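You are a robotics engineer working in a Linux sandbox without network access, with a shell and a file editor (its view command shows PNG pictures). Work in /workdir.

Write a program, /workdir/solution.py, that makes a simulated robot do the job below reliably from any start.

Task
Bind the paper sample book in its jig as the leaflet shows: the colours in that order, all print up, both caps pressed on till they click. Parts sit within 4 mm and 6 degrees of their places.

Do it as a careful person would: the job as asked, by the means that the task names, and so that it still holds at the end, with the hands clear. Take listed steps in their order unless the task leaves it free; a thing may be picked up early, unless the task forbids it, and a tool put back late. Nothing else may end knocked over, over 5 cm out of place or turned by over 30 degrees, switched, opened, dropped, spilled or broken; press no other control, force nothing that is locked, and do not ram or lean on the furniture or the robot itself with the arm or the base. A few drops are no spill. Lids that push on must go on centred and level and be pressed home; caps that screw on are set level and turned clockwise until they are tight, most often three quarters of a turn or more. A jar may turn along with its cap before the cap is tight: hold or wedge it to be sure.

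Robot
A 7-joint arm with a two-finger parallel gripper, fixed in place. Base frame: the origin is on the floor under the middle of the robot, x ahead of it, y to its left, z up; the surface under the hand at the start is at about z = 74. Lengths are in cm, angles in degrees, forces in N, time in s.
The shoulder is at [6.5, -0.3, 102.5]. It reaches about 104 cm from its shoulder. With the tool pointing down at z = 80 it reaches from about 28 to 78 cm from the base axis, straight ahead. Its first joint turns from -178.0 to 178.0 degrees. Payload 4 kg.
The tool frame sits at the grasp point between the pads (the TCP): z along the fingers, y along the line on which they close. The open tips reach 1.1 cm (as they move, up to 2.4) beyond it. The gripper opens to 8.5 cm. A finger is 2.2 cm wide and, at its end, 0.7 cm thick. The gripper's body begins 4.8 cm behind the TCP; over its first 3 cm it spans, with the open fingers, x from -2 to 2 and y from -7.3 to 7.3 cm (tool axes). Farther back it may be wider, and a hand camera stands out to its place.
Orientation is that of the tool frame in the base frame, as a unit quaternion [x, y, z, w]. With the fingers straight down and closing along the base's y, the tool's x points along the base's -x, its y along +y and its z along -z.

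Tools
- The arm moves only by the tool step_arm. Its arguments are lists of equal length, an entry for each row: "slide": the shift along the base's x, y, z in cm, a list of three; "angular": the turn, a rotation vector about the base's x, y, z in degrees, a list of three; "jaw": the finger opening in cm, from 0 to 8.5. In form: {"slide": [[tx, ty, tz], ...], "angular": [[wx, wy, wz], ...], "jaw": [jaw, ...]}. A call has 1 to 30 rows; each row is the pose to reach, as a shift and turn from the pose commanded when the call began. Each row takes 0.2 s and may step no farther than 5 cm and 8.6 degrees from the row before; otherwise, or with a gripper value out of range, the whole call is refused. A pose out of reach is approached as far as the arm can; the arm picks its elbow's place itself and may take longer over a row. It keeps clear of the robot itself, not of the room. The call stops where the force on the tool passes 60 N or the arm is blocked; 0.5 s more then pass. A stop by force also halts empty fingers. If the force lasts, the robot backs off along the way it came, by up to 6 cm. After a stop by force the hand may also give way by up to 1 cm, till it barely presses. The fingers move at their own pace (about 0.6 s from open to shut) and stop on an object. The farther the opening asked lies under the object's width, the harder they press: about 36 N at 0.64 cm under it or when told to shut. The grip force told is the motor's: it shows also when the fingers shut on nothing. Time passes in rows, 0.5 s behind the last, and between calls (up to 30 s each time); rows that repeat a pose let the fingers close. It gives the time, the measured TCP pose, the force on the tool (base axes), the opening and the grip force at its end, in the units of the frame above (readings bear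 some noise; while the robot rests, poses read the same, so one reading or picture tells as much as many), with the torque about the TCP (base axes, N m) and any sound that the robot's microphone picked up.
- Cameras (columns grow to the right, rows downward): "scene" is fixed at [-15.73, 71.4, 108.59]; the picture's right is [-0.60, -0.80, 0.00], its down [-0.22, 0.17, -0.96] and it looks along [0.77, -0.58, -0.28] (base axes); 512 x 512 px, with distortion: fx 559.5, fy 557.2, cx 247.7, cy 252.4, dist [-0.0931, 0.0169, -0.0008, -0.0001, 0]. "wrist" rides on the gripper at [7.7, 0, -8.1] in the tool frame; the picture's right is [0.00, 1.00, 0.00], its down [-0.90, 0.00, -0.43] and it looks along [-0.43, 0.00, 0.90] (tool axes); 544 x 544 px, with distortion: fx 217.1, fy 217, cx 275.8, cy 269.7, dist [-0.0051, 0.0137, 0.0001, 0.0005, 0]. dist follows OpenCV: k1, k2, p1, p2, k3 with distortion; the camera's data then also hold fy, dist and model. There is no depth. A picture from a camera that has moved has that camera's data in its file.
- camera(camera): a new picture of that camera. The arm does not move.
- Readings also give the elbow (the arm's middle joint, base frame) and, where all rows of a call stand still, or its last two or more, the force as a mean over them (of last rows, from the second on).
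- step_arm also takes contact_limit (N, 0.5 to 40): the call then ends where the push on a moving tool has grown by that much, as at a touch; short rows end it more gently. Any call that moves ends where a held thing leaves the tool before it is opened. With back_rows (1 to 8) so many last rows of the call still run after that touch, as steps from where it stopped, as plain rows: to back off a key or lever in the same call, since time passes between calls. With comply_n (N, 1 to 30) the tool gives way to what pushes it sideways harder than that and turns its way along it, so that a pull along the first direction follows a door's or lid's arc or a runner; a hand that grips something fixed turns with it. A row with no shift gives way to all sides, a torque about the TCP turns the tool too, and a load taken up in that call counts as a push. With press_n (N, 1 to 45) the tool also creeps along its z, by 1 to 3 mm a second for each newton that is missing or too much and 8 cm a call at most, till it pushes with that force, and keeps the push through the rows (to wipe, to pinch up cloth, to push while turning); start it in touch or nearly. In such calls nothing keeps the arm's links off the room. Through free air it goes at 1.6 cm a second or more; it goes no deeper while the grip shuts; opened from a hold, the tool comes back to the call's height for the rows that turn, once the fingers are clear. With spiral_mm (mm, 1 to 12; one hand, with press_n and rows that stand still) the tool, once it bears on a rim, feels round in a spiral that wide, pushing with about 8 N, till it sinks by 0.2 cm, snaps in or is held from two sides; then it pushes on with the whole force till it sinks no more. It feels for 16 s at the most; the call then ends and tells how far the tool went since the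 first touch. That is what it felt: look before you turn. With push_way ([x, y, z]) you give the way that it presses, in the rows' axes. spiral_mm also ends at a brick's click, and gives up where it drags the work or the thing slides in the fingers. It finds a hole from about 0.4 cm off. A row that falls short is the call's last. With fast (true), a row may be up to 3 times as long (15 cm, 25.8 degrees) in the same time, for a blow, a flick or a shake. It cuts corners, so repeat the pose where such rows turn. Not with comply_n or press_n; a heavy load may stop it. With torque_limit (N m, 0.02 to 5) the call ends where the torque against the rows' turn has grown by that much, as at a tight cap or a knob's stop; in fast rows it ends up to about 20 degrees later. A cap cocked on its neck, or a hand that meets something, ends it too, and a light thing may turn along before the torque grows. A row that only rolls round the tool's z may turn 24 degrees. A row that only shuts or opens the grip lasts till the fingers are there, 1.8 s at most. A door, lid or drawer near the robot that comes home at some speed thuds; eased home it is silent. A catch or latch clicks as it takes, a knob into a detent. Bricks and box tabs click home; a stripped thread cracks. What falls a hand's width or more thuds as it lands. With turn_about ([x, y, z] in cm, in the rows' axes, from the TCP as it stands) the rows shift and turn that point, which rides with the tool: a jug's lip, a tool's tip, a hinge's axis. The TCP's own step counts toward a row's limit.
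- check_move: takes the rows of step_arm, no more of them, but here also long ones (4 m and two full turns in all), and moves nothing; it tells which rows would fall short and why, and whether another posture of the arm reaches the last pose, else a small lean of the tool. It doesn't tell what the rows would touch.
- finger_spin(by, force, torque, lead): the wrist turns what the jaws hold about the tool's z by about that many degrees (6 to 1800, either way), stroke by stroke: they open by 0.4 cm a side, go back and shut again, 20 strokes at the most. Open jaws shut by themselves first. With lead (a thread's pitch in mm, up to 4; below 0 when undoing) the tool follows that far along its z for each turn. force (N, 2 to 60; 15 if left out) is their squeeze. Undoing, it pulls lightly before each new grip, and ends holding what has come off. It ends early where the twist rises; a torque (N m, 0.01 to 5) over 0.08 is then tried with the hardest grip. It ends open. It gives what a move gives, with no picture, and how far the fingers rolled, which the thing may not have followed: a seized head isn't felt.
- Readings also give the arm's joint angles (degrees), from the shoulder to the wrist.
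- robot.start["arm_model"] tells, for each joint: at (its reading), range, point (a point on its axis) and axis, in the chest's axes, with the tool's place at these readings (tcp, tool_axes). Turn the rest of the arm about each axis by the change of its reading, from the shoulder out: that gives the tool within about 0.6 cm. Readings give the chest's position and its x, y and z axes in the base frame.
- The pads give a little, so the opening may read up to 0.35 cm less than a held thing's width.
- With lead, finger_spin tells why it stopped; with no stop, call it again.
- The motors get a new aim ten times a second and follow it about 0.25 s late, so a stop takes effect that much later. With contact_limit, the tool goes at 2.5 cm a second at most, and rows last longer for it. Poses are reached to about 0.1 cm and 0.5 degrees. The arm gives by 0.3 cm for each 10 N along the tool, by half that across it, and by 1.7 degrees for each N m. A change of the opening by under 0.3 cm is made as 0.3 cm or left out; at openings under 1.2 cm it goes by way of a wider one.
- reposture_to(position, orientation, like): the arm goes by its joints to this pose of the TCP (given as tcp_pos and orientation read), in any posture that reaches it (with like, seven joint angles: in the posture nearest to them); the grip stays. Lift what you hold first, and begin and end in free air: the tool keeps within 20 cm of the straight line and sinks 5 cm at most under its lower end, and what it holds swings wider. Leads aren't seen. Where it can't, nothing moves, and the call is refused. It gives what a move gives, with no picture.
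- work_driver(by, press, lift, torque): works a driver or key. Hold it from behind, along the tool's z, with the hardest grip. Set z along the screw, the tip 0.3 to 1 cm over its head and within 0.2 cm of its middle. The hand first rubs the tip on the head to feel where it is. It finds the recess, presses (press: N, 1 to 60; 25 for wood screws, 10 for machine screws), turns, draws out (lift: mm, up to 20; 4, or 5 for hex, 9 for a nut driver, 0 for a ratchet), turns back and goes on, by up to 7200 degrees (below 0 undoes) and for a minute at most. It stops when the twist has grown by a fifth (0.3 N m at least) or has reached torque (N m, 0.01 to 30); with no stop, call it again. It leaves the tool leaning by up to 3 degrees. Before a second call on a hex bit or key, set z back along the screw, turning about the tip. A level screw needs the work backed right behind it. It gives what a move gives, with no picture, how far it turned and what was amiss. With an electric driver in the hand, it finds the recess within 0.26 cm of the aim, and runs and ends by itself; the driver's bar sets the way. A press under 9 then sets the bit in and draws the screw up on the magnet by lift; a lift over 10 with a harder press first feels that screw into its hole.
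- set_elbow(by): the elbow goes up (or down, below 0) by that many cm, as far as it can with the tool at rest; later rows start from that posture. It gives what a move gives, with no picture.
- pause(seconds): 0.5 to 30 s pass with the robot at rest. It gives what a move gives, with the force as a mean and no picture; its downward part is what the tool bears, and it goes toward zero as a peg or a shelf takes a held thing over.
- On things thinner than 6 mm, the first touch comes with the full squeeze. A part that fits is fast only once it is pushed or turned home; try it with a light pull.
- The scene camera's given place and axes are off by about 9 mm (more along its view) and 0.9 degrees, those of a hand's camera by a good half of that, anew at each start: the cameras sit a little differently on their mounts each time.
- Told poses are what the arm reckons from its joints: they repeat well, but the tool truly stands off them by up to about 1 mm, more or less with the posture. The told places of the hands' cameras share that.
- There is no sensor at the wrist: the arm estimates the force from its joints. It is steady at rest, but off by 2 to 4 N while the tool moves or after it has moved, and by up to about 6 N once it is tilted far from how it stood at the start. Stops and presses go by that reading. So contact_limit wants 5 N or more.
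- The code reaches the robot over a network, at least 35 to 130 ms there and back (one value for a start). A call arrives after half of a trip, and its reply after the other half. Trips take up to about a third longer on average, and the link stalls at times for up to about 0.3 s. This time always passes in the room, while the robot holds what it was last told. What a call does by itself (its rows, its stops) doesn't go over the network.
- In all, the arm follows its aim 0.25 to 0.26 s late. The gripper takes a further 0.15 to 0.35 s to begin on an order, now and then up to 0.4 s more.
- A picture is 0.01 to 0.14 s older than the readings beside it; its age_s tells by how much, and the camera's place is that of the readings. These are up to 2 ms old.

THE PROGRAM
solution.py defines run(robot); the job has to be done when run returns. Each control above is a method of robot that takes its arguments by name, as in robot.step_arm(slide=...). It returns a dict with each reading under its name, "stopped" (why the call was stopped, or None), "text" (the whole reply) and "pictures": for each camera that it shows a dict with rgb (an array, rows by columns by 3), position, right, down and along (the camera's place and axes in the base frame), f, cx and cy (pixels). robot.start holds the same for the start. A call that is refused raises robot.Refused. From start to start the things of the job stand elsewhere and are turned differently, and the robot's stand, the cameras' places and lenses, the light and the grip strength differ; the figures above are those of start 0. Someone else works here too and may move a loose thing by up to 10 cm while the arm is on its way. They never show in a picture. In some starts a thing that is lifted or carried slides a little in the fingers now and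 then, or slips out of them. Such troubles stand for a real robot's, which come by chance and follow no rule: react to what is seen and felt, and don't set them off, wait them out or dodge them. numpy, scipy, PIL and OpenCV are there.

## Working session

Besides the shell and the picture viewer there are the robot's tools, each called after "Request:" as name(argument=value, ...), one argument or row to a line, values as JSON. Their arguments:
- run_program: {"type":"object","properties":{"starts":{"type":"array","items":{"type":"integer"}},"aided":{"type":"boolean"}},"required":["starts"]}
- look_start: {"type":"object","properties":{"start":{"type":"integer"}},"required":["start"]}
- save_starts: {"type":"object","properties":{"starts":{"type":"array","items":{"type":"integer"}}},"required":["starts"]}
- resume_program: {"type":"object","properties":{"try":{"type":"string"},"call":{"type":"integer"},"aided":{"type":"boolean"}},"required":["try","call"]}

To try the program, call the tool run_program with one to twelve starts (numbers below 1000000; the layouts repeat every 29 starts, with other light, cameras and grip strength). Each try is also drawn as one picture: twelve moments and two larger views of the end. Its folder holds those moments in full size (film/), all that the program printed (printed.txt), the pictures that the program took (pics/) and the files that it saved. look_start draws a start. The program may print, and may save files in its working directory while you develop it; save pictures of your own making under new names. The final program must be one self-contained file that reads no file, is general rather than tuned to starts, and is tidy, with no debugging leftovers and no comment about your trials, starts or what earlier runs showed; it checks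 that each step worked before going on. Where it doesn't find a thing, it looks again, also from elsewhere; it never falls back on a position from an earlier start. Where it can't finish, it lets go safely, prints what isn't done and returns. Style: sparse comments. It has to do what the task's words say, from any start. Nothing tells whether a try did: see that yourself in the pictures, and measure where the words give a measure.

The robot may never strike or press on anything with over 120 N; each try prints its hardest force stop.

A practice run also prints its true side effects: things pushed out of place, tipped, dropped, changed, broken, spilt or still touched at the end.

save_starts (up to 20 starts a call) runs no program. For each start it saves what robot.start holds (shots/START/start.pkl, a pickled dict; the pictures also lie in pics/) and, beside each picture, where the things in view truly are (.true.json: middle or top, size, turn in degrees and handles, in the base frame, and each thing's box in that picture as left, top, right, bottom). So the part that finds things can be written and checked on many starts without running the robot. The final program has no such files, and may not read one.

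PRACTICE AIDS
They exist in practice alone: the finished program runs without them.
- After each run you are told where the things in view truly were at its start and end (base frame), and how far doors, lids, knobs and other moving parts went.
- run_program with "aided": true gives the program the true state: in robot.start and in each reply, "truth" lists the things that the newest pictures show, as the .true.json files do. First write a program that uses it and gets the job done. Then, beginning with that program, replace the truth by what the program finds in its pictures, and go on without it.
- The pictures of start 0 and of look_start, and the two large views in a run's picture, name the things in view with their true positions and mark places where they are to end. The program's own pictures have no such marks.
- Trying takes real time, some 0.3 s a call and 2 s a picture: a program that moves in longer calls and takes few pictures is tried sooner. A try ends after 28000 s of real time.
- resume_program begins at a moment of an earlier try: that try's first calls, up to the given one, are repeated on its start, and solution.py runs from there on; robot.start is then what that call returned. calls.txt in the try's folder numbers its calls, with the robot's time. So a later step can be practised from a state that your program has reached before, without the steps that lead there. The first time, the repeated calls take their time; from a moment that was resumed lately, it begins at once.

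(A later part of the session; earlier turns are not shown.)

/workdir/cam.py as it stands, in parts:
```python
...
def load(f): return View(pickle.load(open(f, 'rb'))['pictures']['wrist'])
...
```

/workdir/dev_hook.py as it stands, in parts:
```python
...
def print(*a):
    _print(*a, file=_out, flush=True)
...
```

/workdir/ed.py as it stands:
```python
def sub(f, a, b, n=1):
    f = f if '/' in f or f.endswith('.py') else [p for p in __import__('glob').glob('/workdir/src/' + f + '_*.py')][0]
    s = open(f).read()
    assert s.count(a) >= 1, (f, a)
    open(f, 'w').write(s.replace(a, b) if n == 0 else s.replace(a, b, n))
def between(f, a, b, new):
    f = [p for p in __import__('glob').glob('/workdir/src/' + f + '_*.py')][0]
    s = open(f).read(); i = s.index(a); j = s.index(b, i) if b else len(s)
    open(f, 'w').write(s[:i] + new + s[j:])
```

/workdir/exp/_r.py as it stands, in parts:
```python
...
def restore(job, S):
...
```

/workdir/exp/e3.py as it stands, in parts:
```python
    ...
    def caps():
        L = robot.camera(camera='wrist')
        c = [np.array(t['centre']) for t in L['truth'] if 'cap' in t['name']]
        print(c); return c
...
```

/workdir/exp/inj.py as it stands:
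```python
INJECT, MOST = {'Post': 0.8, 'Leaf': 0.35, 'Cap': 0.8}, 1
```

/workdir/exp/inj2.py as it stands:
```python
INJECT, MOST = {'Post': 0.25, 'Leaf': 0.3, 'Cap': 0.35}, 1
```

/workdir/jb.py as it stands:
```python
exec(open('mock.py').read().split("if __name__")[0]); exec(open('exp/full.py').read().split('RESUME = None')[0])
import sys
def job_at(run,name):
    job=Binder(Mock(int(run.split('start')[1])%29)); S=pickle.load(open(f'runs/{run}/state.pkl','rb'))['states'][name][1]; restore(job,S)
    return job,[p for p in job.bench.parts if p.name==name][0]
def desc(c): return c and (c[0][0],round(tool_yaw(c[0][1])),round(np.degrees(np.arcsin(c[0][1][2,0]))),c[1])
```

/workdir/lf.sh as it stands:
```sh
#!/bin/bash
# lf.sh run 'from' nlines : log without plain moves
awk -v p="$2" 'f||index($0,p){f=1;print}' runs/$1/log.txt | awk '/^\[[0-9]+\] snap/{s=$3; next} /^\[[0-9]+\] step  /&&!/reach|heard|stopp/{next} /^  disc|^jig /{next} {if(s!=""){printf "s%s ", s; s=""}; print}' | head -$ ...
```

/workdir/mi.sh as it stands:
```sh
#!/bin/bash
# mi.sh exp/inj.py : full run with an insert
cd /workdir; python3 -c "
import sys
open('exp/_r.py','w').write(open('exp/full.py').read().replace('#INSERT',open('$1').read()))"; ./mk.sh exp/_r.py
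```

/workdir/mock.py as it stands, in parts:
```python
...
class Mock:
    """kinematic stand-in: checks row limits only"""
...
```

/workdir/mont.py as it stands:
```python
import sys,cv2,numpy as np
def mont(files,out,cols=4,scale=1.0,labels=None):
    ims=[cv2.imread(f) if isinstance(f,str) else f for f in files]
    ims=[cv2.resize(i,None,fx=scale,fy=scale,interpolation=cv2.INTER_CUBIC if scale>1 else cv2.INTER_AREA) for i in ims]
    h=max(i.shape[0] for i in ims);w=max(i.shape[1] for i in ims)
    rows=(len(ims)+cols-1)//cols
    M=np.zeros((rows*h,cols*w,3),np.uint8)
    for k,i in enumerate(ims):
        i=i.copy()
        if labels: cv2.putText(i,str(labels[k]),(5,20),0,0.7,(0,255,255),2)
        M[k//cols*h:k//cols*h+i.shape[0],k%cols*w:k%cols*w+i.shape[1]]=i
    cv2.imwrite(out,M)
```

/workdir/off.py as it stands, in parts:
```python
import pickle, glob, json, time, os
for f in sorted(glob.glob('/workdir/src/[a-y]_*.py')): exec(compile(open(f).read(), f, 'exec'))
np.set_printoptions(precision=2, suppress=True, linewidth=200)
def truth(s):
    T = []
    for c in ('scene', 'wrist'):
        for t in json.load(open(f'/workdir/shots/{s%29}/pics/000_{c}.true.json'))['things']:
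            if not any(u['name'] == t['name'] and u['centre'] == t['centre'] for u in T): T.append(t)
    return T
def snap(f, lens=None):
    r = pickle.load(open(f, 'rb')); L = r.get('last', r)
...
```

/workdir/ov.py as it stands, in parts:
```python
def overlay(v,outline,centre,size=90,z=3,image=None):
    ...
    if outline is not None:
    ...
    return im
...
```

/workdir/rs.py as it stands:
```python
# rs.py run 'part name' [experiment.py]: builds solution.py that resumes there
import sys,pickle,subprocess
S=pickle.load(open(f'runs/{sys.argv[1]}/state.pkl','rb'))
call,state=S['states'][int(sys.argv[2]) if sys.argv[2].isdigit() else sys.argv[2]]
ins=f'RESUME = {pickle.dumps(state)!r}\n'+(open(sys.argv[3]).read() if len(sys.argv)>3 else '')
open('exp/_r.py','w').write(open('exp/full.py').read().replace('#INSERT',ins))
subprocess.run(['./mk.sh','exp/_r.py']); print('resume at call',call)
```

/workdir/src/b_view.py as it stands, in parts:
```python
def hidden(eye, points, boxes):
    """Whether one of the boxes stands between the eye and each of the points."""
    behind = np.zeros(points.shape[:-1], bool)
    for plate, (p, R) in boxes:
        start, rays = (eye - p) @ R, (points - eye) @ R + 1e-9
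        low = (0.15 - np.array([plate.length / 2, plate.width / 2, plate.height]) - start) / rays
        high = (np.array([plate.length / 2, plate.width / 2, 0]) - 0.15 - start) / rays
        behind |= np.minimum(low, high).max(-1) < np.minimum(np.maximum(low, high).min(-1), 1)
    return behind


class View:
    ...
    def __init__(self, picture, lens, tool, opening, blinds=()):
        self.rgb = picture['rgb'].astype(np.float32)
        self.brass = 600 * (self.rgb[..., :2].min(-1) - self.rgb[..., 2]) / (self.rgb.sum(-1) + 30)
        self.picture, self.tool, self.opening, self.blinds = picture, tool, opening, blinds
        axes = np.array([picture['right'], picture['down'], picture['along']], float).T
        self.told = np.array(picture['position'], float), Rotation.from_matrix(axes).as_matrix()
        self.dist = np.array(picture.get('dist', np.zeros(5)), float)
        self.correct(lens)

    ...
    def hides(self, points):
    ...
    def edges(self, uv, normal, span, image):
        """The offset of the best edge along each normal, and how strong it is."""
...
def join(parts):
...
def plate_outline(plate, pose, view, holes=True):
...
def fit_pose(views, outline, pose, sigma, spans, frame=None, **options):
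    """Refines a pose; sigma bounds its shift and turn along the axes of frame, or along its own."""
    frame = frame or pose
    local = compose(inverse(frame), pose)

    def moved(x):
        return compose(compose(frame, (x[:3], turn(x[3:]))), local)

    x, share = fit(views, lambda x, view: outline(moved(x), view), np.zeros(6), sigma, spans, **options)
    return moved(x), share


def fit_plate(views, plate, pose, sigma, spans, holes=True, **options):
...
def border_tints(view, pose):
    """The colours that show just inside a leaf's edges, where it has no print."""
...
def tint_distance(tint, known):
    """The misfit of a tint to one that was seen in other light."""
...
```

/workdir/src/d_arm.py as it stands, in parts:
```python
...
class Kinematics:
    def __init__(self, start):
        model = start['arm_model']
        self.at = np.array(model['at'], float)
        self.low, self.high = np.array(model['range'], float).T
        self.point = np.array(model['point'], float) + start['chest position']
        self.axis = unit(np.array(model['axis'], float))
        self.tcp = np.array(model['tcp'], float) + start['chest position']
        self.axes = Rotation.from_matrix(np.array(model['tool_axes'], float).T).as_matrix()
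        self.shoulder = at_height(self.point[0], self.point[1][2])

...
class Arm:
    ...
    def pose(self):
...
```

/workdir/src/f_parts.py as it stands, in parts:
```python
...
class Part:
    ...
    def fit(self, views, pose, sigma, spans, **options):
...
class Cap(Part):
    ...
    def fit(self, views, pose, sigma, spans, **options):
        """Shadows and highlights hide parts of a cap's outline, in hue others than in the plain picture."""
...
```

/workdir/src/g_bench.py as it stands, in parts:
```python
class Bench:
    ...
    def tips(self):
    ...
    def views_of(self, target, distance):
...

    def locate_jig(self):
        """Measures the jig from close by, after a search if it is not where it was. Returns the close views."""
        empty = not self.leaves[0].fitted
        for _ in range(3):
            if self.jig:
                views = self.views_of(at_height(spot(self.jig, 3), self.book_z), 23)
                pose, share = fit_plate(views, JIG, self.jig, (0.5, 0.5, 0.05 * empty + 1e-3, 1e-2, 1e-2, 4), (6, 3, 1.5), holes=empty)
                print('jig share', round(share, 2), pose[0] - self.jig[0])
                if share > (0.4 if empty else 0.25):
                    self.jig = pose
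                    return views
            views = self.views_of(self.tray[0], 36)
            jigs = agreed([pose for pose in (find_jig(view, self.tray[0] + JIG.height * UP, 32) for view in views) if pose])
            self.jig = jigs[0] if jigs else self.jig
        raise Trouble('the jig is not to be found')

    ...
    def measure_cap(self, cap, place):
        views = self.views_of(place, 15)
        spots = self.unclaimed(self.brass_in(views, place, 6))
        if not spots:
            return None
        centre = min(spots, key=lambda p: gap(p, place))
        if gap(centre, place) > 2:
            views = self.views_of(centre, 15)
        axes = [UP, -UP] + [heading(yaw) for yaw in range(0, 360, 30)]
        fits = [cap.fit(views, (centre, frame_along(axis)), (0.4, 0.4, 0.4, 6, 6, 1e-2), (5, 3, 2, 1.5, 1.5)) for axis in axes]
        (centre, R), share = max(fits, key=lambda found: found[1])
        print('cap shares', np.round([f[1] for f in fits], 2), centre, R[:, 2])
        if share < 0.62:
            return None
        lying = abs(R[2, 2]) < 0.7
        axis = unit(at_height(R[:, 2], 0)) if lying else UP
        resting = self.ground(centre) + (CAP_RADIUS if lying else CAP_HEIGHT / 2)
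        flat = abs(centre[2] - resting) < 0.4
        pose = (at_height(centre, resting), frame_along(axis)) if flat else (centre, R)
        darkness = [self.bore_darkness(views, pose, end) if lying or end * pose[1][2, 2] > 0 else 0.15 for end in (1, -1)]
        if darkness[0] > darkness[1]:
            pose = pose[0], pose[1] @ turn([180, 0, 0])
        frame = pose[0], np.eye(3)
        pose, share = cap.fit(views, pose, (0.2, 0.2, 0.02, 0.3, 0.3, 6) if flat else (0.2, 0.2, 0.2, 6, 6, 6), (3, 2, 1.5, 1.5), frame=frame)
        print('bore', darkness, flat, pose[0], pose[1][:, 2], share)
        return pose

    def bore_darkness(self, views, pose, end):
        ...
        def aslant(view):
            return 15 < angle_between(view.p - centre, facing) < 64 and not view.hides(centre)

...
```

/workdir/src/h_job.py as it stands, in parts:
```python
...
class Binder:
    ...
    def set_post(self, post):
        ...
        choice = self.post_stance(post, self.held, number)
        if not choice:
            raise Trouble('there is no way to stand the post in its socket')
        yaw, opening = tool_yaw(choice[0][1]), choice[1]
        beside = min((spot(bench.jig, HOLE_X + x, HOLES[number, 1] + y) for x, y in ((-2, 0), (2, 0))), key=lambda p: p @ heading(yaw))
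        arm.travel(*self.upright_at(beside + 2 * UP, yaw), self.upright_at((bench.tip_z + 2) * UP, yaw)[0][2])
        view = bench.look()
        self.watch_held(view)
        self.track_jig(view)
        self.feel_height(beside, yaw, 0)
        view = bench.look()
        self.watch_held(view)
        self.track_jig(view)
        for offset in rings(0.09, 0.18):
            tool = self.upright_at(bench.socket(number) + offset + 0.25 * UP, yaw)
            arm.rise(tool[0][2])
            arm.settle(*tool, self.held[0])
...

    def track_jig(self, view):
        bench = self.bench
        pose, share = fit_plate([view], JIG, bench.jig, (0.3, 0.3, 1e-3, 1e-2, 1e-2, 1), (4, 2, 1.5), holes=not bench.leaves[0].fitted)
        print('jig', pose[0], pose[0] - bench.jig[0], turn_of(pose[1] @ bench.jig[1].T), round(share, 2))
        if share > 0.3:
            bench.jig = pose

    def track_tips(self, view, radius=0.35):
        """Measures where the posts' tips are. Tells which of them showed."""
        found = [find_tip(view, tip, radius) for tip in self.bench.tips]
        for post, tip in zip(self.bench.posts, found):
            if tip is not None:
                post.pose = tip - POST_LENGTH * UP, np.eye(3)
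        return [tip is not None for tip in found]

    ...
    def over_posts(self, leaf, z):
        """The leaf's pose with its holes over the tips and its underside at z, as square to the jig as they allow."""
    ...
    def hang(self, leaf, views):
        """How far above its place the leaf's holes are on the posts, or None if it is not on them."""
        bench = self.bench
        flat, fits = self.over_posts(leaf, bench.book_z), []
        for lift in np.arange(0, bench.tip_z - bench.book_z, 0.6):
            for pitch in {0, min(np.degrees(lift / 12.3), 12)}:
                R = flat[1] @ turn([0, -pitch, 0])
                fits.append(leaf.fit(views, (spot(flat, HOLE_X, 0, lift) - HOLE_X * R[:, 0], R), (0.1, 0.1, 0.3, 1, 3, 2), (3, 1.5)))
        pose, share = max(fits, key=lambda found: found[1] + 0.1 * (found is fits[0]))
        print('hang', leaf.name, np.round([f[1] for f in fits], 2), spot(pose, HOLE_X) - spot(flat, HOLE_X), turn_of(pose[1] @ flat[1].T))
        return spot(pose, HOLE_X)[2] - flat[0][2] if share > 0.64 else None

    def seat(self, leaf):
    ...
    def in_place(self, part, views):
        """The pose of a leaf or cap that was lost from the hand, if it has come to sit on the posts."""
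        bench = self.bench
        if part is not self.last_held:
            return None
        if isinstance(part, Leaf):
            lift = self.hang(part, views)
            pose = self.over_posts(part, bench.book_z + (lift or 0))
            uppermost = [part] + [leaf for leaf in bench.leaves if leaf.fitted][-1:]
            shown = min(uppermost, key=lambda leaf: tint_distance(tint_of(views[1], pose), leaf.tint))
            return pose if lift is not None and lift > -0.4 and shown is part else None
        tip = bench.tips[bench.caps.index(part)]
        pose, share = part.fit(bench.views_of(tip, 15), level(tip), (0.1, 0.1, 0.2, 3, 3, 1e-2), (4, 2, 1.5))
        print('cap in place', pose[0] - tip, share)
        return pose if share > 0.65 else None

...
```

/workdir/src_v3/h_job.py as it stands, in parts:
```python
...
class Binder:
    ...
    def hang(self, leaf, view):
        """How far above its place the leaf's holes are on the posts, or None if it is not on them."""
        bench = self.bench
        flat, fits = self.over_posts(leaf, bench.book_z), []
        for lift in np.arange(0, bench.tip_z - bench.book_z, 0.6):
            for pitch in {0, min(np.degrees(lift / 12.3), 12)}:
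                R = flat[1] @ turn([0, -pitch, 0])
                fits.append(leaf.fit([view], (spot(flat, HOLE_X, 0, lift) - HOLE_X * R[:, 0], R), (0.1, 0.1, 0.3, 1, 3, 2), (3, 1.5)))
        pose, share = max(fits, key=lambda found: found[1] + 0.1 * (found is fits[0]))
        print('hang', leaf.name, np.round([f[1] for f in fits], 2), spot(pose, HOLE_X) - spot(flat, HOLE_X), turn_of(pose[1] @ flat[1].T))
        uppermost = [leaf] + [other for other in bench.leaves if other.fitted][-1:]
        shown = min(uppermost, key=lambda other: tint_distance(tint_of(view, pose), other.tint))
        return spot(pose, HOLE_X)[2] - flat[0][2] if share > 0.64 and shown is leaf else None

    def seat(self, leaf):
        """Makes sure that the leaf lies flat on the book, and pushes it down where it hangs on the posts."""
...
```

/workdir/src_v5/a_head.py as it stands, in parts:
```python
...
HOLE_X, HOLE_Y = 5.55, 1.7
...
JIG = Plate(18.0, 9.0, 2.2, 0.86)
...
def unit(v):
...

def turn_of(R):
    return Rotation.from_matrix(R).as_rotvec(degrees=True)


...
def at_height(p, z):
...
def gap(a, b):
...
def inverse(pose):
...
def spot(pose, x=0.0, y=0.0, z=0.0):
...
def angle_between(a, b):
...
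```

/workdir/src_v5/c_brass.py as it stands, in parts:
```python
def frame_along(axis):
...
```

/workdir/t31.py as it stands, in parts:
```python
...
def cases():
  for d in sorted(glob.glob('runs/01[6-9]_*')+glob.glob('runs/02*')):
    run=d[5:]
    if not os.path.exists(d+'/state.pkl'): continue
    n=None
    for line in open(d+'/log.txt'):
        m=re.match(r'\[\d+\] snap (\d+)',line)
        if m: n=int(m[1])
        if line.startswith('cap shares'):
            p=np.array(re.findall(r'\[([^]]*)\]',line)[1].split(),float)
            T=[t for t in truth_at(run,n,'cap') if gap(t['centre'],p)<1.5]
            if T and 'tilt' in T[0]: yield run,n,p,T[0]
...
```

```bash
cd /workdir && python3 - <<'E'
from ed import *
sub('b',"behind |= np.minimum(low, high).max(-1) < np.minimum(np.maximum(low, high).min(-1), 1)","behind |= np.minimum(low, high).max(-1).clip(0) < np.maximum(low, high).min(-1).clip(None, 1)")
E
cat mock.py | head -40; cat > t40.py <<'E'
exec(open('jb.py').read())
import re,glob
res=[]
for d in sorted(glob.glob('runs/02[69]_*')):
    run=d[5:]; A=pickle.load(open(d+'/state.pkl','rb')); job=Binder(Mock(0)); cur=None
    for line in open(d+'/log.txt'):
        m=re.match(r'=== begin .* (\d+)$',line)
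        if m: cur=int(m[1])
        m=re.match(r'\[\d+\] snap (\d+)',line)
        if m: n=int(m[1])
        m=re.match(r'hang (\w+) \[([^]]*)\]',line)
        if m and m[1]!='grey':
            restore(job,A['states'][cur][1]); b=job.bench
            for l,t in zip(b.leaves,A['tints']): l.tint=t
            leaf=[l for l in b.leaves if l.name==m[1]][0]; below=b.leaves[b.leaves.index(leaf)-1]
            v=snap(f'{d}/snap_{n:03d}.pkl',job.arm.lens); pose=job.over_posts(leaf,b.book_z)
            T=[t for t in pickle.load(open(f'{d}/snap_{n:03d}.pkl','rb'))['truth'] or [] if (m[1] in t['name'] or (m[1]=='black' and 'title' in t['name']))]
            on=bool(T) and gap(T[0]['centre'],pose[0])<0.6
            ts=border_tints(v,pose)
            sc=np.mean([tint_distance(t,leaf.tint)<tint_distance(t,below.tint) for t in ts])
            res.append((on,m[1],round(sc,2),len(ts),run[:3]+run[9:],n,max(map(float,m[2].split()))))
print('on ',sorted([r[1:] for r in res if r[0]],key=lambda r:r[1])[:14],sum(r[0] for r in res))
print('off',sorted([r[1:] for r in res if not r[0]],key=lambda r:-r[1])[:10])
print(min(r[3] for r in res))
E
python3 t40.py 2>&1 | sed 's/np.float64//g'
```

```text
exec(open('off.py').read())
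class Mock:
    """kinematic stand-in: checks row limits only"""
    def __init__(s, start):
        s.start = pickle.load(open(f'shots/{start}/start.pkl', 'rb')); s.p = np.array(s.start['tcp_pos']); s.R = Rotation.from_quat(s.start['orientation']).as_matrix()
        s.K = Kinematics(s.start); s.q7 = s.start['joint angles'][6]; s.t = 0
    def step_arm(s, slide, angular, jaw, **kw):
        assert 1 <= len(slide) <= 30
        lp, lR = s.p, s.R
        for d, w in zip(slide, angular):
            p, R = s.p + d, turn(w) @ s.R
            assert np.linalg.norm(p - lp) <= 5 and np.linalg.norm(turn_of(R @ lR.T)) <= 8.6
            s.q7 += wrap(tool_yaw(R) - yaw_of(p - WRIST * R[:, 2] - s.K.shoulder) - s.q7)
            lp, lR = p, R
        s.p, s.R = lp, lR; s.t += 0.2 * len(slide) + .5
        return {'text': '', 'stopped': None, 'tcp_pos': s.p, 'orientation': Rotation.from_matrix(s.R).as_quat(), 'gripper_width': jaw[-1], 'joint angles': [0] * 6 + [s.q7]}
if __name__ == '__main__':
    m = Mock(5); a = Arm(m); b = Bench(a); a.look = lambda: None
    for centre in (np.array([37.2, 46.4, 76.6]), np.array([30.5, 39.7, 76.2]), np.array([41.1, 36.1, 76.2])):
      for distance, swing, slant in ((20, 0, -30), (20, 0, 25), (20, 70, -10), (22, 90, 25), (20, 145, -10), (32, 145, -5), (32, -60, -5), (22, -90, 25), (20, -145, -10), (20, -70, -30)):
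        t = time.time(); b.view_of(centre, distance + 2, swing, slant); print(a.p, round(tool_yaw(a.R)), round(np.degrees(np.arcsin(a.R[2, 0]))), m.K.posture(a.p, a.R).round(), round(m.t), round(time.time() - t, 2))
on  [('purple', (0.92), 24, '02619', 50, 0.86), ('purple', (0.92), 24, '02626', 50, 0.93), ('blue', (0.92), 24, '02936', 100, 0.9), ('purple', (0.92), 24, '02943', 65, 0.87), ('blue', (0.92), 24, '02943', 82, 0.9), ('purple', (0.96), 24, '02650', 54, 0.9), ('purple', (0.96), 24, '02936', 83, 0.85), ('blue', (1.0), 24, '02619', 56, 0.88), ('green', (1.0), 24, '02619', 62, 0.89), ('yellow', (1.0), 24, '02619', 68, 0.87), ('orange', (1.0), 24, '02619', 74, 0.85), ('red', (1.0), 24, '02619', 80, 0.82), ('pink', (1.0), 24, '02619', 86, 0.9), ('white', (1.0), 24, '02619', 92, 0.87)] 106
off [('blue', (0.83), 24, '02943', 71, 0.63), ('yellow', (0.75), 24, '02936', 127, 0.55), ('black', (0.46), 24, '02933', 185, 0.75), ('black', (0.46), 24, '02933', 186, 0.74), ('orange', (0.38), 24, '02923', 100, 0.5), ('red', (0.33), 24, '02923', 117, 0.53), ('white', (0.29), 24, '02923', 144, 0.56), ('pink', (0.29), 24, '02939', 112, 0.39), ('red', (0.21), 24, '02650', 95, 0.69), ('white', (0.21), 24, '02943', 148, 0.58)]
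24
```

```bash
cd /workdir && python3 - <<'E'
from ed import *
sub('h','''        return spot(pose, HOLE_X)[2] - flat[0][2] if share > 0.64 else None
''','''        uppermost = [leaf] + [other for other in bench.leaves if other.fitted][-1:]
        shown = [min(uppermost, key=lambda other: tint_distance(tint, other.tint)) for view in views for tint in border_tints(view, pose)]
        print('  shown', shown.count(leaf), len(shown))
        return spot(pose, HOLE_X)[2] - flat[0][2] if share > 0.64 and shown.count(leaf) > 0.84 * len(shown) else None
''')
between('h','''            pose = self.over_posts(part, bench.book_z + (lift or 0))''','''        tip = bench.tips[bench.caps.index(part)]''','''            return None if lift is None else self.over_posts(part, bench.book_z + lift)
''')
E
grep -n "def snap" -A6 off.py; cat > t41.py <<'E'
exec(open('jb.py').read())
import re,glob
# jig fits with and without blinds
for run in ('029_start36','029_start23','029_start43','026_start20'):
    d='runs/'+run; A=pickle.load(open(d+'/state.pkl','rb')); job=Binder(Mock(0)); cur=None; out=[]
    for line in open(d+'/log.txt'):
        m=re.match(r'=== begin .* (\d+)$',line)
        if m: cur=int(m[1])
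        m=re.match(r'\[\d+\] snap (\d+)',line)
        if m: n=int(m[1])
        if cur and (line.startswith('jig share') or line.startswith('square') or (line.startswith('jig [') and n%5==0)):
            restore(job,A['states'][cur][1]); b=job.bench
            if not b.leaves[0].fitted: continue
            multi=line.startswith('jig share')
            T=[t for t in pickle.load(open(f'{d}/snap_{n:03d}.pkl','rb'))['truth'] or [] if 'jig' in t['name']]
            if not T: continue
            r=[]
            for bl in (0,1):
                vs=[snap(f'{d}/snap_{k:03d}.pkl',job.arm.lens) for k in range(n-2*multi,n+1)]
                for v in vs: v.blinds=b.blinds if bl else []
                pose,sh=fit_plate(vs,JIG,b.jig,(0.5,0.5,1e-3,1e-2,1e-2,4) if multi else (0.3,0.3,1e-3,1e-2,1e-2,1),(6,3,1.5) if multi else (4,2,1.5),holes=False)
                r+=[round(float(gap(pose[0],T[0]['centre'])),2),round(float(sh),2)]
            out.append((n,line[:5],*r))
    print(run,out)
E
python3 t41.py
```

```text
10:def snap(f, lens=None):
11-    r = pickle.load(open(f, 'rb')); L = r.get('last', r)
12-    return View(r['pictures']['wrist'], np.zeros(9) if lens is None else lens, (np.array(L['tcp_pos']), Rotation.from_quat(L['orientation']).as_matrix()), L['gripper_width'])
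029_start36 [(72, 'jig s', 0.03, 0.96, 0.03, 0.96), (89, 'jig s', 0.02, 0.97, 0.02, 0.97), (106, 'jig s', 0.03, 0.95, 0.03, 0.95), (127, 'jig s', 0.03, 0.73, 0.03, 0.73), (156, 'jig s', 0.03, 0.8, 0.03, 0.97), (167, 'jig s', 0.04, 0.81, 0.04, 0.98), (198, 'jig s', 0.02, 0.67, 0.02, 0.86), (212, 'jig s', 0.02, 0.72, 0.02, 0.93), (280, 'jig s', 0.02, 0.65, 0.03, 0.87), (328, 'jig s', 0.22, 0.54, 0.21, 0.67), (376, 'jig s', 0.63, 0.3, 0.65, 0.59), (396, 'jig s', 0.67, 0.36, 0.68, 0.43), (444, 'jig s', 0.77, 0.26, 0.54, 0.26), (489, 'jig s', 0.83, 0.22, 0.83, 0.22), (495, 'jig s', 0.94, 0.2, 0.94, 0.2), (501, 'jig s', 0.89, 0.18, 0.89, 0.18), (507, 'jig s', 1.0, 0.25, 1.0, 0.25), (513, 'jig s', 0.88, 0.19, 0.88, 0.19), (519, 'jig s', 1.01, 0.23, 1.01, 0.23)]
029_start23 [(60, 'jig s', 0.13, 0.98, 0.13, 0.98), (75, 'jig [', 0.09, 0.5, 0.09, 0.5), (83, 'jig s', 0.13, 0.99, 0.13, 0.99), (100, 'jig s', 0.14, 0.89, 0.14, 0.98), (117, 'jig s', 0.12, 0.83, 0.12, 0.91), (144, 'jig s', 0.13, 0.76, 0.13, 0.99), (169, 'jig s', 0.14, 0.76, 0.13, 0.93), (188, 'jig s', 0.13, 0.71, 0.11, 0.92), (226, 'jig s', 0.13, 0.7, 0.13, 0.9), (247, 'jig s', 0.13, 0.7, 0.13, 0.9), (271, 'jig s', 0.14, 0.61, 0.12, 0.8), (292, 'jig s', 0.24, 0.58, 0.18, 0.81), (313, 'jig s', 0.48, 0.46, 0.48, 0.51), (337, 'jig s', 0.39, 0.54, 0.39, 0.56), (358, 'jig s', 0.66, 0.28, 0.66, 0.28)]
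029_start43 [(54, 'jig s', 0.07, 0.96, 0.07, 0.96), (71, 'jig s', 0.07, 0.85, 0.07, 0.85), (80, 'jig [', 0.06, 0.63, 0.06, 0.63), (106, 'jig s', 0.1, 0.84, 0.1, 0.94), (131, 'jig s', 0.08, 0.73, 0.08, 0.84), (140, 'jig [', 0.05, 0.57, 0.05, 0.59), (148, 'jig s', 0.07, 0.79, 0.07, 0.91), (182, 'squar', 0.11, 1.0, 0.11, 1.0)]
026_start20 [(60, 'jig [', 0.07, 0.42, 0.07, 0.42), (100, 'jig [', 0.06, 0.44, 0.06, 0.51), (119, 'squar', 0.12, 1.0, 0.12, 1.0)]
```

```bash
cd /workdir && cat > t42.py <<'E'
exec(open('jb.py').read()); exec(open('ov.py').read())
from mont import mont
d='runs/029_start36'; A=pickle.load(open(d+'/state.pkl','rb')); job=Binder(Mock(0)); restore(job,A['states'][931][1]); b=job.bench
ims=[];ns=[278,279,280,374,375,376,487,488,489]
for n in ns:
    v=snap(f'{d}/snap_{n:03d}.pkl',job.arm.lens); r=pickle.load(open(f'{d}/snap_{n:03d}.pkl','rb'))
    v.blinds=b.blinds
    o=list(plate_outline(JIG,b.jig,v,False)); o[3]=o[3]*~v.hides(o[0])
    ims.append(overlay(v,o,b.jig[0],90,2))
    print(n,r['last']['joint angles'],r['last']['t'],r['pictures']['wrist'].get('age_s'),spot(inverse(v.tool),*v.told[0]),r['last']['contact_force'])
mont(ims,'m.png',3,1,ns)
E
python3 t42.py
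```

```text
278 [58.2, 48.2, 11.5, 67.8, 30.8, 72.5, -108.4] 1624.4 0.053 [ 7.71 -0.04 -8.14] [-1.0, 2.0, 0.4]
279 [7.2, 29.0, -24.9, 88.4, 16.7, 50.8, -13.3] 1627.5 0.024 [ 7.77  0.   -8.14] [-1.0, 0.8, -1.3]
280 [-30.8, 62.5, -62.7, 66.6, 15.0, 67.7, 79.4] 1630.7 0.026 [ 7.71  0.09 -8.12] [0.6, -0.2, -2.3]
374 [64.2, 48.9, 24.4, 68.4, 21.1, 68.9, -101.9] 2174.8 0.025 [ 7.76 -0.04 -8.12] [1.5, 2.3, 0.9]
375 [14.3, 27.7, -13.7, 88.3, 8.7, 49.6, -6.7] 2178.0 0.047 [ 7.78  0.04 -8.1 ] [0.1, 0.1, 0.5]
376 [-27.3, 58.0, -51.2, 66.2, 3.6, 67.0, 86.7] 2181.1 0.035 [ 7.69  0.06 -8.13] [0.1, -2.3, -0.4]
487 [78.4, 65.9, 73.4, 63.1, -25.3, 72.9, -72.2] 2827.4 0.04 [ 7.73 -0.04 -8.11] [0.4, 1.9, 1.3]
488 [46.7, 33.1, 38.5, 84.4, -27.2, 55.9, 20.9] 2830.5 0.042 [ 7.73  0.01 -8.13] [-0.9, -0.3, 0.0]
489 [-2.2, 50.8, 5.0, 61.4, -42.2, 78.9, 111.7] 2833.6 0.054 [ 7.68  0.06 -8.13] [0.4, -2.2, -1.5]
```

View /workdir/m.png

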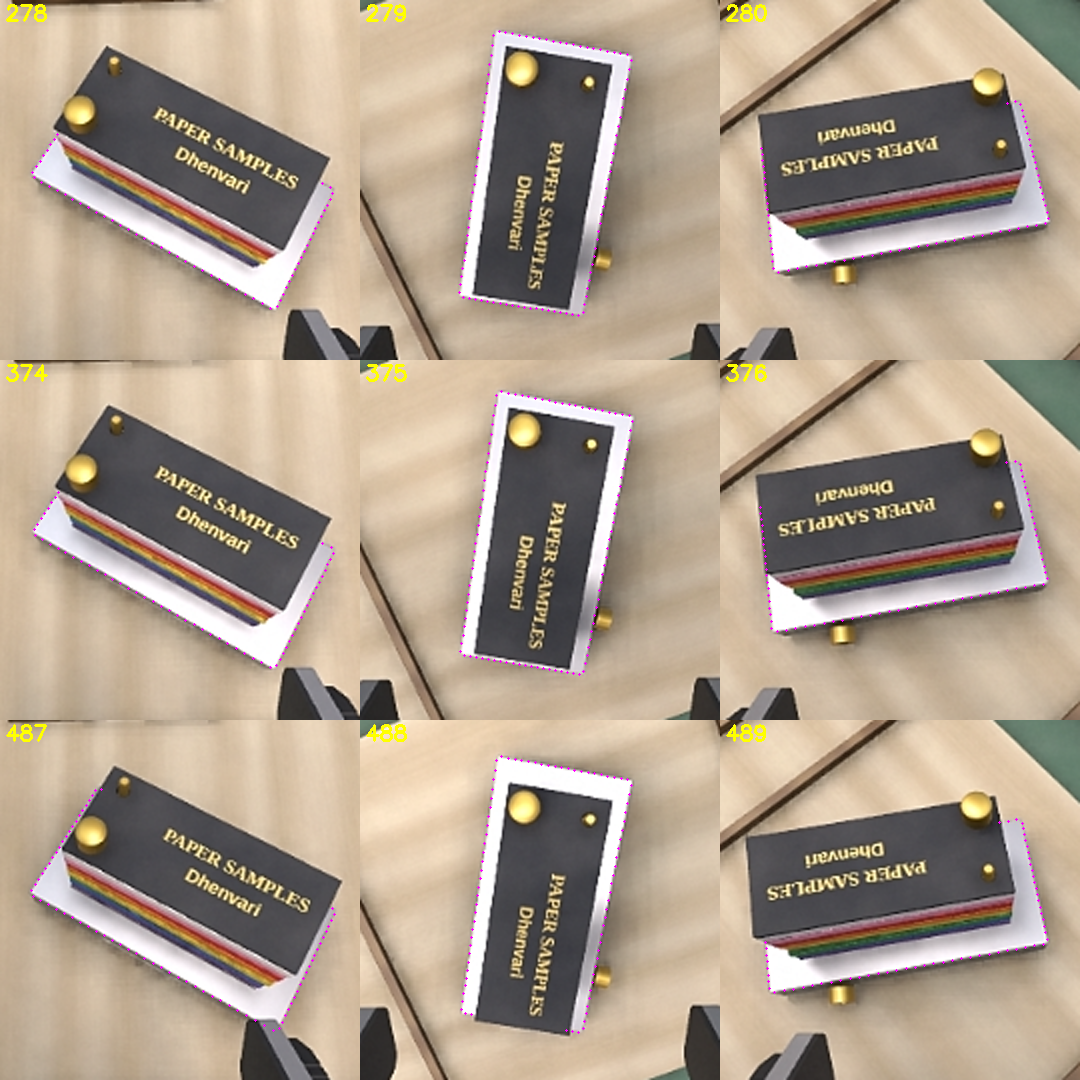

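```bash
cd /workdir && cat > t43.py <<'E'
import pickle,glob,sys
for run in sys.argv[1:]:
    last=None; print(run); out=[]
    for f in sorted(glob.glob(f'runs/{run}/snap_*.pkl')):
        r=pickle.load(open(f,'rb')); T=r['truth'] or []
        c=[(t['centre'],t.get('yaw')) for t in T if 'title' in t['name'] or 'black' in t['name']]
        if c and c[0][0][2]>83 and c!=last: out.append(f"{f[-7:-4]} t{r['last']['t']:.0f} {c[0][0][0]},{c[0][0][1]} {c[0][1]:.0f}"); last=c
    print(' | '.join(out), '|| end', f[-7:-4], r['last']['t'])
E
python3 t43.py 029_start36 029_start23 029_start37 029_start43 029_start39 026_start20 026_start19; grep -h "square" runs/02[69]*/log.txt
```

```text
029_start36
188 t1039 58.2,23.7 -166 | 189 t1044 60.4,24.3 -166 | 190 t1053 60.4,24.3 -166 || end 522 2982.6
029_start23
178 t1097 49.2,13.6 -130 | 179 t1103 50.6,15.4 -130 | 180 t1113 50.6,15.4 -130 | 204 t1271 50.7,15.4 -130 | 206 t1298 50.7,15.3 -130 || end 376 2104.6
029_start37
137 t762 46.1,21.6 -134 | 138 t767 47.6,23.3 -134 | 139 t775 47.6,23.2 -133 | 174 t1016 47.6,23.3 -134 | 175 t1026 47.7,23.4 -134 | 176 t1041 47.6,23.4 -134 | 207 t1206 47.7,23.4 -134 | 208 t1218 47.8,23.3 -133 || end 208 1218.1
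029_start43
163 t975 67.2,36.6 86 | 164 t984 67.2,34.3 86 | 165 t994 67.0,34.3 86 | 172 t1033 67.1,34.3 87 | 182 t1114 67.2,34.4 87 || end 182 1114.2
029_start39
137 t752 48.5,27.5 8 | 138 t761 46.2,27.1 8 | 139 t768 46.2,27.1 8 | 148 t840 46.2,27.2 8 || end 156 898.0
026_start20
100 t680 47.4,29.3 63 | 101 t687 46.3,27.0 63 | 102 t693 46.4,27.0 63 | 109 t732 46.4,27.1 63 | 111 t755 46.5,27.1 63 || end 119 809.7
026_start19
096 t567 44.1,15.9 -42 | 097 t575 42.4,17.5 -42 | 098 t584 42.3,17.5 -42 | 106 t643 42.3,17.6 -42 || end 115 719.2
square [ 0.04 -0.01  0.  ] [ 0.    0.01 -0.18] 0.89
square [-0.11  0.   -0.  ] [-0.01  0.01  0.13] 1.0
square [0.08 0.   0.  ] [ 0.   -0.01 -0.06] 1.0
square [-0.1   0.03 -0.  ] [-0.    0.    0.32] 1.0
square [-0.09 -0.02 -0.  ] [-0.    0.01  0.01] 0.94
square [-0.13 -0.01 -0.  ] [-0.01  0.    1.5 ] 0.6054912090301514
square [ 0.09 -0.07  0.  ] [ 0.01 -0.01  0.53] 1.0
square [-0.12 -0.01 -0.  ] [ 0.    0.   -0.36] 0.92
square [-0.04  0.04 -0.  ] [-0.    0.    0.71] 0.83
```

```bash
cd /workdir && python3 - <<'E'
from ed import *
sub('g','''    def locate_jig(self):
        """Measures the jig from close by, after a search if it is not where it was. Returns the close views."""
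        empty = not self.leaves[0].fitted
        for _ in range(3):
            if self.jig:
                views = self.views_of(at_height(spot(self.jig, 3), self.book_z), 23)
                pose, share = fit_plate(views, JIG, self.jig, (0.5, 0.5, 0.05 * empty + 1e-3, 1e-2, 1e-2, 4), (6, 3, 1.5), holes=empty)
                print('jig share', round(share, 2), pose[0] - self.jig[0])
                if share > (0.4 if empty else 0.25):
                    self.jig = pose
                    return views
''','''    def track_jig(self, views, sigma=(0.3, 0.3, 1e-3, 1e-2, 1e-2, 1), span=4):
        """Measures the jig anew and tells whether it showed. A wide search alone may end on the book's edges."""
        fits = [fit_plate(views, JIG, self.jig, sigma, spans, holes=not self.leaves[0].fitted) for spans in ((2, 1.5), (span, span / 2, 1.5))]
        pose, share = max(fits, key=lambda found: found[1])
        print('jig share' if len(views) > 1 else 'jig', pose[0] - self.jig[0], np.round([f[1] for f in fits], 2))
        if share > 0.35:
            self.jig = pose
        return share > 0.35

    def locate_jig(self):
        """Measures the jig from close by, after a search if it is not where it was. Returns the close views."""
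        for _ in range(3):
            if self.jig:
                views = self.views_of(at_height(spot(self.jig, 3), self.book_z), 23)
                if self.track_jig(views, (0.5, 0.5, 1e-3 if self.leaves[0].fitted else 0.05, 1e-2, 1e-2, 4), 6):
                    return views
''')
between('h','''    def track_jig(self, view):''','''    def track_tips(''','')
sub('h','self.track_jig(view)','bench.track_jig([view])',0)
E
python3 - <<'E'
import re
s=open('/workdir/lf.sh').read().replace('/^  disc|^jig /','/^  disc|^jig \\[/'); open('/workdir/lf.sh','w').write(s)
E
grep -n "track_jig" src/*.py; python3 rs.py 029_start36 931
```

```text
src/g_bench.py:193:    def track_jig(self, views, sigma=(0.3, 0.3, 1e-3, 1e-2, 1e-2, 1), span=4):
src/g_bench.py:207:                if self.track_jig(views, (0.5, 0.5, 1e-3 if self.leaves[0].fitted else 0.05, 1e-2, 1e-2, 4), 6):
src/h_job.py:207:        bench.track_jig([view])
src/h_job.py:211:        bench.track_jig([view])
src/h_job.py:361:            bench.track_jig([view])
src/h_job.py:523:            bench.track_jig([view])
resume at call 931
```

Request:
resume_program(
  try="029_start36",
  call=931,
  aided=true,
)

```text
start 36: the program ran to its end; ended at 2025 s after 424 calls; force stops 0; side effects: none; picture: runs/030_start36/film.png
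truly, at the start (base frame, cm): binding jig middle [60.4, 24.3, 76.3], turned -167.0 degrees; grey punched board middle [41.1, 29.1, 76.0], turned -45.0 degrees; purple sample pad middle [85.3, -1.7, 76.2], turned -45.0 degrees; blue sample pad middle [43.2, 53.8, 76.2], turned -45.0 degrees; green sample pad middle [80.7, 16.3, 76.2], turned -45.0 degrees; yellow sample pad middle [29.8, 40.4, 76.2], turned -45.0 degrees; orange sample pad middle [74.0, 9.6, 76.2], turned -45.0 degrees; red sample pad middle [47.8, 35.8, 76.2], turned -45.0 degrees; pink sample pad middle [92.0, 5.0, 76.2], turned -45.0 degrees; white sample pad middle [36.5, 47.1, 76.2], turned -45.0 degrees; black title board middle [54.5, 42.5, 76.0], turned -45.0 degrees; brass binding post middle [65.8, 3.6, 79.0], turned -45.0 degrees; brass binding post middle [70.1, -0.6, 79.0], turned -45.0 degrees; brass post cap middle [76.7, -0.3, 75.8], turned 0.0 degrees; brass post cap middle [62.0, 8.8, 75.8], turned 62.0 degrees
truly, at the end (base frame, cm): binding jig middle [60.4, 24.3, 76.3], turned -167.0 degrees; grey punched board middle [60.3, 24.5, 77.6], turned -167.0 degrees; purple sample pad middle [60.3, 24.4, 78.1], turned -167.0 degrees; blue sample pad middle [60.3, 24.4, 78.7], turned -167.0 degrees; green sample pad middle [60.2, 24.4, 79.4], turned -167.0 degrees; yellow sample pad middle [60.2, 24.6, 80.1], turned -168.0 degrees; orange sample pad middle [60.1, 24.5, 80.8], turned -168.0 degrees; red sample pad middle [60.1, 24.5, 81.5], turned -167.0 degrees; pink sample pad middle [60.1, 24.5, 82.2], turned -167.0 degrees; white sample pad middle [60.0, 24.5, 82.9], turned -167.0 degrees; black title board middle [60.0, 24.5, 83.4], turned -168.0 degrees; brass post cap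 middle [65.8, 24.0, 84.3], turned 40.0 degrees; brass post cap middle [65.1, 27.3, 84.3], turned 80.0 degrees; sample book board middle [60.9, 22.7, 74.9], turned -45.0 degrees
truly, parts that move: brown mailer right inner wall turns from 90 (shut) to 0 (open) degrees: -0 at the start, -0 to -0 on the way, -0 at the end
second cap: the second cap is not to be found
second cap: there is no way to grip the second cap
second cap: it slipped out of the fingers
finished
```

```bash
cd /workdir && ./lf.sh 030_start36 "=== begin" 100 165; python3 t43.py 030_start36
```

```text
=== begin second cap 0
s6 cap shares [0.26 0.26 0.28 0.36 0.28 0.32 0.36 0.25 0.26 0.31 0.27 0.31 0.3  0.22] [61.49 23.56 83.7 ] [-0.49  0.87 -0.01]
s12 cap shares [0.43 0.5  0.48 0.51 0.35 0.53 0.44 0.34 0.61 0.4  0.34 0.52 0.43 0.32] [56.74 18.27 75.62] [-0.98 -0.07  0.2 ]
s18 cap shares [0. 0. 0. 0. 0. 0. 0. 0. 0. 0. 0. 0. 0. 0.] [78.22 26.07 74.75] [0.03 0.03 1.  ]
s21 cap shares [0.32 0.31 0.29 0.3  0.27 0.27 0.32 0.28 0.32 0.3  0.27 0.26 0.32 0.28] [57.79 22.85 84.66] [ 0.5  -0.86 -0.04]
s24 cap shares [0.27 0.32 0.31 0.33 0.31 0.27 0.32 0.28 0.26 0.32 0.31 0.39 0.33 0.31] [60.73 23.96 83.96] [ 0.03 -1.    0.03]
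s39 cap shares [0. 0. 0. 0. 0. 0. 0. 0. 0. 0. 0. 0. 0. 0.] [67.92 25.61 83.99] [-0.01  0.06  1.  ]
s48 second cap: the second cap is not to be found
s51 jig share [-0.05 -0.02 -0.  ] [0.81 0.82]
=== begin second cap 168
s57 cap shares [0.   0.26 0.28 0.32 0.27 0.36 0.27 0.27 0.25 0.38 0.28 0.29 0.26 0.22] [61.6  23.57 83.78] [-0.85 -0.53 -0.07]
s63 cap shares [0.43 0.52 0.52 0.53 0.38 0.62 0.43 0.33 0.67 0.4  0.33 0.62 0.48 0.34] [56.72 18.24 75.69] [-0.96 -0.14  0.26]
s65 bore [(0.1), (-1.1005557)] True [56.65 18.27 76.  ] [0.99 0.1  0.  ] 0.5002960538557351
second cap: there is no way to grip the second cap
s68 jig share [-0.13 -0.03 -0.  ] [0.78 0.67]
=== begin second cap 222
s71 cap shares [0.51 0.56 0.58 0.48 0.39 0.77 0.51 0.37 0.48 0.49 0.4  0.58 0.49 0.32] [56.79 18.17 75.95] [-0.14  0.99  0.01]
s73 bore [(0.1), (0.86282957)] True [56.79 18.14 76.02] [-0.16  0.99  0.  ] 0.7475226246144461
s75 [249] {cl: 8} 1742.9 [56.84, 17.21, 77.77] yaw 98.9 tilt -0.1 F [-1.4, -1.3, 0.1] w 2.45 0.0 q-20,48  
[255] {cl: 6} 1753.6 [48.44, 35.05, 77.77] yaw 134.6 tilt -0.5 F [-0.8, -1.0, 0.8] w 1.48 39.5 q-11,48 STOP 9 
s78 cap shares [0.55 0.53 0.34 0.52 0.44 0.37 0.93 0.95 0.37 0.5  0.48 0.32 0.77 0.81] [47.82 35.64 76.05] [-0.71  0.7   0.04]
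s80 bore [(0.1), (0.1)] True [47.83 35.65 76.  ] [-0.72  0.69  0.  ] 0.9475
s81 confirm second cap [47.84 35.64 76.13] [ 0.01 -0.    0.13] [ 0.12  0.13 -0.2 ] 0.98
s82 confirm second cap [47.84 35.66 76.01] [ 0.    0.01 -0.12] [0.5  0.52 0.04] 1.0
[288] {cl: 8} 1812.8 [47.06, 36.48, 77.73] yaw -44.4 tilt 54.2 F [0.1, 3.7, 2.6] w 3.17 0.1 q-46,73  
[290]  1816.0 [47.08, 36.55, 79.78] yaw -44.4 tilt 54.2 F [0.8, 2.6, 1.0] w 0.0 31.3 q-44,73 stopped in row 4: the held thing left the tool; the commanded pose is no
second cap: it slipped out of the fingers
s85 jig share [-0.4   0.05  0.  ] [0.41 0.62]
s88 cap in place [0.01 0.08 0.02] 0.0
=== begin second cap 308
s94 cap shares [0.56 0.53 0.8  0.35 0.51 0.45 0.32 0.95 0.95 0.34 0.52 0.42 0.36 0.88] [49.01 37.73 76.  ] [-0.95  0.3   0.06]
s96 bore [(0.1), (0.74547756)] True [49.01 37.72 76.01] [-0.96  0.28  0.  ] 0.935
s97 confirm second cap [49.01 37.7  76.07] [-0.   -0.02  0.06] [ 0.14  0.49 -0.06] 0.95
s98 confirm second cap [49.02 37.73 76.05] [ 0.01  0.03 -0.02] [ 0.36  1.23 -0.02] 0.99
[348] {cl: 8} 1909.6 [47.92, 38.0, 77.76] yaw -16.3 tilt 53.3 F [1.2, 2.1, 1.7] w 3.24 0.1 q-15,23  
[354] {cl: 6} 1922.2 [38.16, 47.05, 77.83] yaw 0.1 tilt -34.9 F [-1.3, -0.2, 0.8] w 1.57 38.9 q-39,96 STOP 9 
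s101 cap shares [0.9  0.9  0.61 0.58 0.68 0.58 0.61 0.57 0.56 0.6  0.61 0.52 0.58 0.62] [36.5  47.01 75.81] [-0.02 -0.01  1.  ]
bore [(-0.34547073), 0.15] True [36.5  47.01 75.81] [-0.  0.  1.] 0.8875
s102 confirm second cap [36.47 47.01 75.81] [-0.03 -0.    0.  ] [-0.03  0.03 -0.  ] 0.89
s103 confirm second cap [36.46 47.03 75.81] [-0.01  0.02  0.  ] [-0.14 -0.22  0.  ] 0.9
[376] {cl: 8} 1955.4 [36.46, 47.02, 77.82] yaw 57.0 tilt -0.3 F [-2.1, 0.8, 0.5] w 3.17 0.0 q-6,49  
s104 stub [ 0.06  0.02 -0.2 ] 0.8333333333333334
[384] {cl: 6} 1968.4 [66.88, 23.71, 87.06] yaw 66.3 tilt -0.1 F [-1.2, -0.6, 0.7] w 1.57 38.9 q-4,75 STOP 10 
felt [0.08 0.02 0.03]
s105 held second cap [-0.04  0.12  2.06] [-0.05  0.12 -0.  ] [ 0.   -0.15 -0.  ] 0.81
[389] {cl: 9} 1974.3 [66.21, 24.01, 86.4] yaw 66.9 tilt 0.1 F [-1.3, 0.7, 5.1] w 1.57 39.1 q-4,73  
cap on [ 0.06  0.   -0.06]
s106 confirm second cap [66.27 23.98 84.4 ] [ 0.01  0.05 -0.  ] [0.11 0.08 0.  ] 0.86
[396] {cl: 10} 1984.6 [66.27, 23.96, 87.36] yaw 30.4 tilt 0.4 F [-1.7, -0.2, 6.8] w 0.0 29.1 q-10,74  
cap top 0.5084539808510442 False
[397] {cl: 20} 1987.9 [66.33, 24.03, 87.27] yaw 30.5 tilt 0.6 F [-1.5, 0.2, 3.4] w 0.0 29.0 q-10,74 STOP 14 ['heard: snap']
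pressed 20 True [66.33 24.03 87.27]
=== done second cap
s107 square [ 0.85 -0.52  0.  ] [ 0.   -0.    0.82] 1.0
[403] {cl: 8} 1996.6 [60.59, 24.23, 83.67] yaw 13.8 tilt -0.6 F [-1.3, -0.2, 0.5] w 7.24 0.1 q-12,63  
s108 square [ 0.36 -0.21  0.  ] [ 0.   -0.01 -0.22] 1.0
[415] {cl: 8} 2013.2 [60.21, 24.42, 83.69] yaw 12.6 tilt -0.7 F [-2.1, -1.1, 0.9] w 7.2 0.0 q-12,63  
s109 square [ 0.27 -0.18  0.  ] [ 0.   -0.01 -0.34] 1.0
finished
lens [ 0.35 -0.06 -0.83 -0.25  0.28  0.34 -0.19 -0.1   0.33] floor 74.00154601914895
030_start36
001 t1358 60.4,24.3 -166 | 107 t1991 60.5,24.3 -166 | 108 t2008 60.1,24.5 -167 | 109 t2025 60.0,24.5 -168 || end 109 2025.0
```

```bash
cd /workdir && cat > t44.py <<'E'
exec(open('jb.py').read())
for run in ('029_start36','030_start36','029_start23','029_start43','026_start20'):
    A=pickle.load(open(f'runs/{run}/state.pkl','rb')); print(run,np.linalg.svd(A['jig'][1])[1]-1, '%.1e'%np.abs(np.linalg.svd(A['jig'][1])[1]-1).max())
d='runs/030_start36'; A=pickle.load(open(d+'/state.pkl','rb')); job=Binder(Mock(0)); restore(job,A['states'][222][1]); b=job.bench
c=np.array([47.83,35.65,76.]); ax=unit(np.array([-0.72,0.69,0]))
for n in range(76,81):
    v=snap(f'{d}/snap_{n:03d}.pkl',job.arm.lens); v.blinds=b.blinds
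    print(n,v.p-c,[(round(angle_between(v.p-c-0.6*e*ax,e*ax)),v.hides(c+0.6*e*ax)) for e in (1,-1)])
E
python3 t44.py; grep -h "^bore" runs/02[0-9]*/log.txt | grep -v "0.15" | sed 's/np.float[0-9]*//g' | cut -c1-60 | head -20
```

```text
029_start36 [ 0.73  0.29 -0.14] 7.3e-01
030_start36 [ 0.73  0.29 -0.14] 7.3e-01
029_start23 [ 0.5  -0.04 -0.24] 5.0e-01
029_start43 [-0. -0. -0.] 5.5e-05
026_start20 [-0. -0. -0.] 4.0e-08
76 [-4.24  1.94 14.9 ] [(76, array(False)), (108, array(False))]
77 [-0.57 -0.97 15.61] [(93, array(False)), (91, array(False))]
78 [-2.52 -8.21 16.53] [(104, array(False)), (80, array(False))]
79 [-5.52  4.94 15.31] [(66, array(False)), (118, array(False))]
80 [ 0.57  0.09 16.87] [(93, array(False)), (91, array(False))]
bore [(0.1), (-1.3245142)] True [51.89 -5.73 74.79] [ 0.67  
bore [(0.1), (-0.19528663)] True [51.79 -5.87 74.76] [-0.69 
bore [(0.1), (-0.21480906)] True [51.79 -5.86 74.76] [-0.68 
bore [(0.1), (-1.4457052)] True [51.92 -5.72 74.79] [ 0.69  
bore [(0.1), (-1.2832377)] True [51.92 -5.71 74.77] [0.71 0.
bore [(0.1), (-0.21932578)] True [51.8  -5.84 74.77] [-0.7  
bore [(0.1), (0.69840324)] True [47.33 35.73 76.01] [-0.72 -
bore [(0.1), (0.6227768)] True [41.47 30.83 75.97] [-0.04 -1
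bore [(0.1), (0.6738708)] True [61.51 -2.65 74.79] [-0.79 -0
bore [(0.1), (0.1)] True [37.46 46.38 76.  ] [ 1.  0. -0.] 0
bore [(0.1), (0.7522068)] True [37.24 46.2  76.02] [-1.    0
bore [(0.1), (0.2567038)] True [79.14 29.43 74.77] [0.78 0.6
bore [(0.1), (0.24864721)] True [79.12 29.41 74.78] [ 0.78  
bore [(0.1), (0.6763334)] True [37.32 46.54 75.98] [ 0.71 -0
bore [(0.1), (0.1)] True [57.65 39.43 75.96] [-0.99 -0.17  0
bore [(0.1), (0.7369909)] True [36.07 46.73 76.01] [ 0.71 -0
bore [(0.1), (0.1)] True [67.2  15.46 75.94] [-1.   -0.07  0
bore [(0.5563669), (-0.036471844)] False [56.81 18.21 75.69]
bore [(0.1), (0.45325917)] True [79.05 29.3  74.78] [0.8 0.6
bore [(0.1), (0.67372084)] True [37.28 46.21 75.96] [ 0.71 -
```

```bash
cd /workdir && python3 - <<'E'
from ed import *
sub('a','''def turn_of(R):''','''def squared(R):
    """The rotation matrix nearest to R."""
    return Rotation.from_matrix(R).as_matrix()


def turn_of(R):''')
sub('b',"np.array(picture['position'], float), Rotation.from_matrix(axes).as_matrix()","np.array(picture['position'], float), squared(axes)")
sub('d',"Rotation.from_matrix(np.array(model['tool_axes'], float).T).as_matrix()","squared(np.array(model['tool_axes'], float).T)")
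sub('b',"    return moved(x), share\n","    p, R = moved(x)\n    return (p, squared(R)), share\n")
sub('g',"< 64 and not","< 69 and not")
sub('g','''        fits = [cap.fit(views, (centre, frame_along(axis)), (0.4, 0.4, 0.4, 6, 6, 1e-2), (5, 3, 2, 1.5, 1.5)) for axis in axes]
        (centre, R), share = max(fits, key=lambda found: found[1])
        print('cap shares', np.round([f[1] for f in fits], 2), centre, R[:, 2])
''','''        for again in (True, False):
            fits = [cap.fit(views, (centre, frame_along(axis)), (0.4, 0.4, 0.4, 6, 6, 1e-2), (5, 3, 2, 1.5, 1.5)) for axis in axes]
            (centre, R), share = max(fits, key=lambda found: found[1])
            print('cap shares', np.round([f[1] for f in fits], 2), centre, R[:, 2])
            if not (again and 0.5 < share < 0.75):
                break
            views = self.views_of(centre, 15)
''')
E
./mi.sh exp/inj2.py
```

```text
(no output)
```

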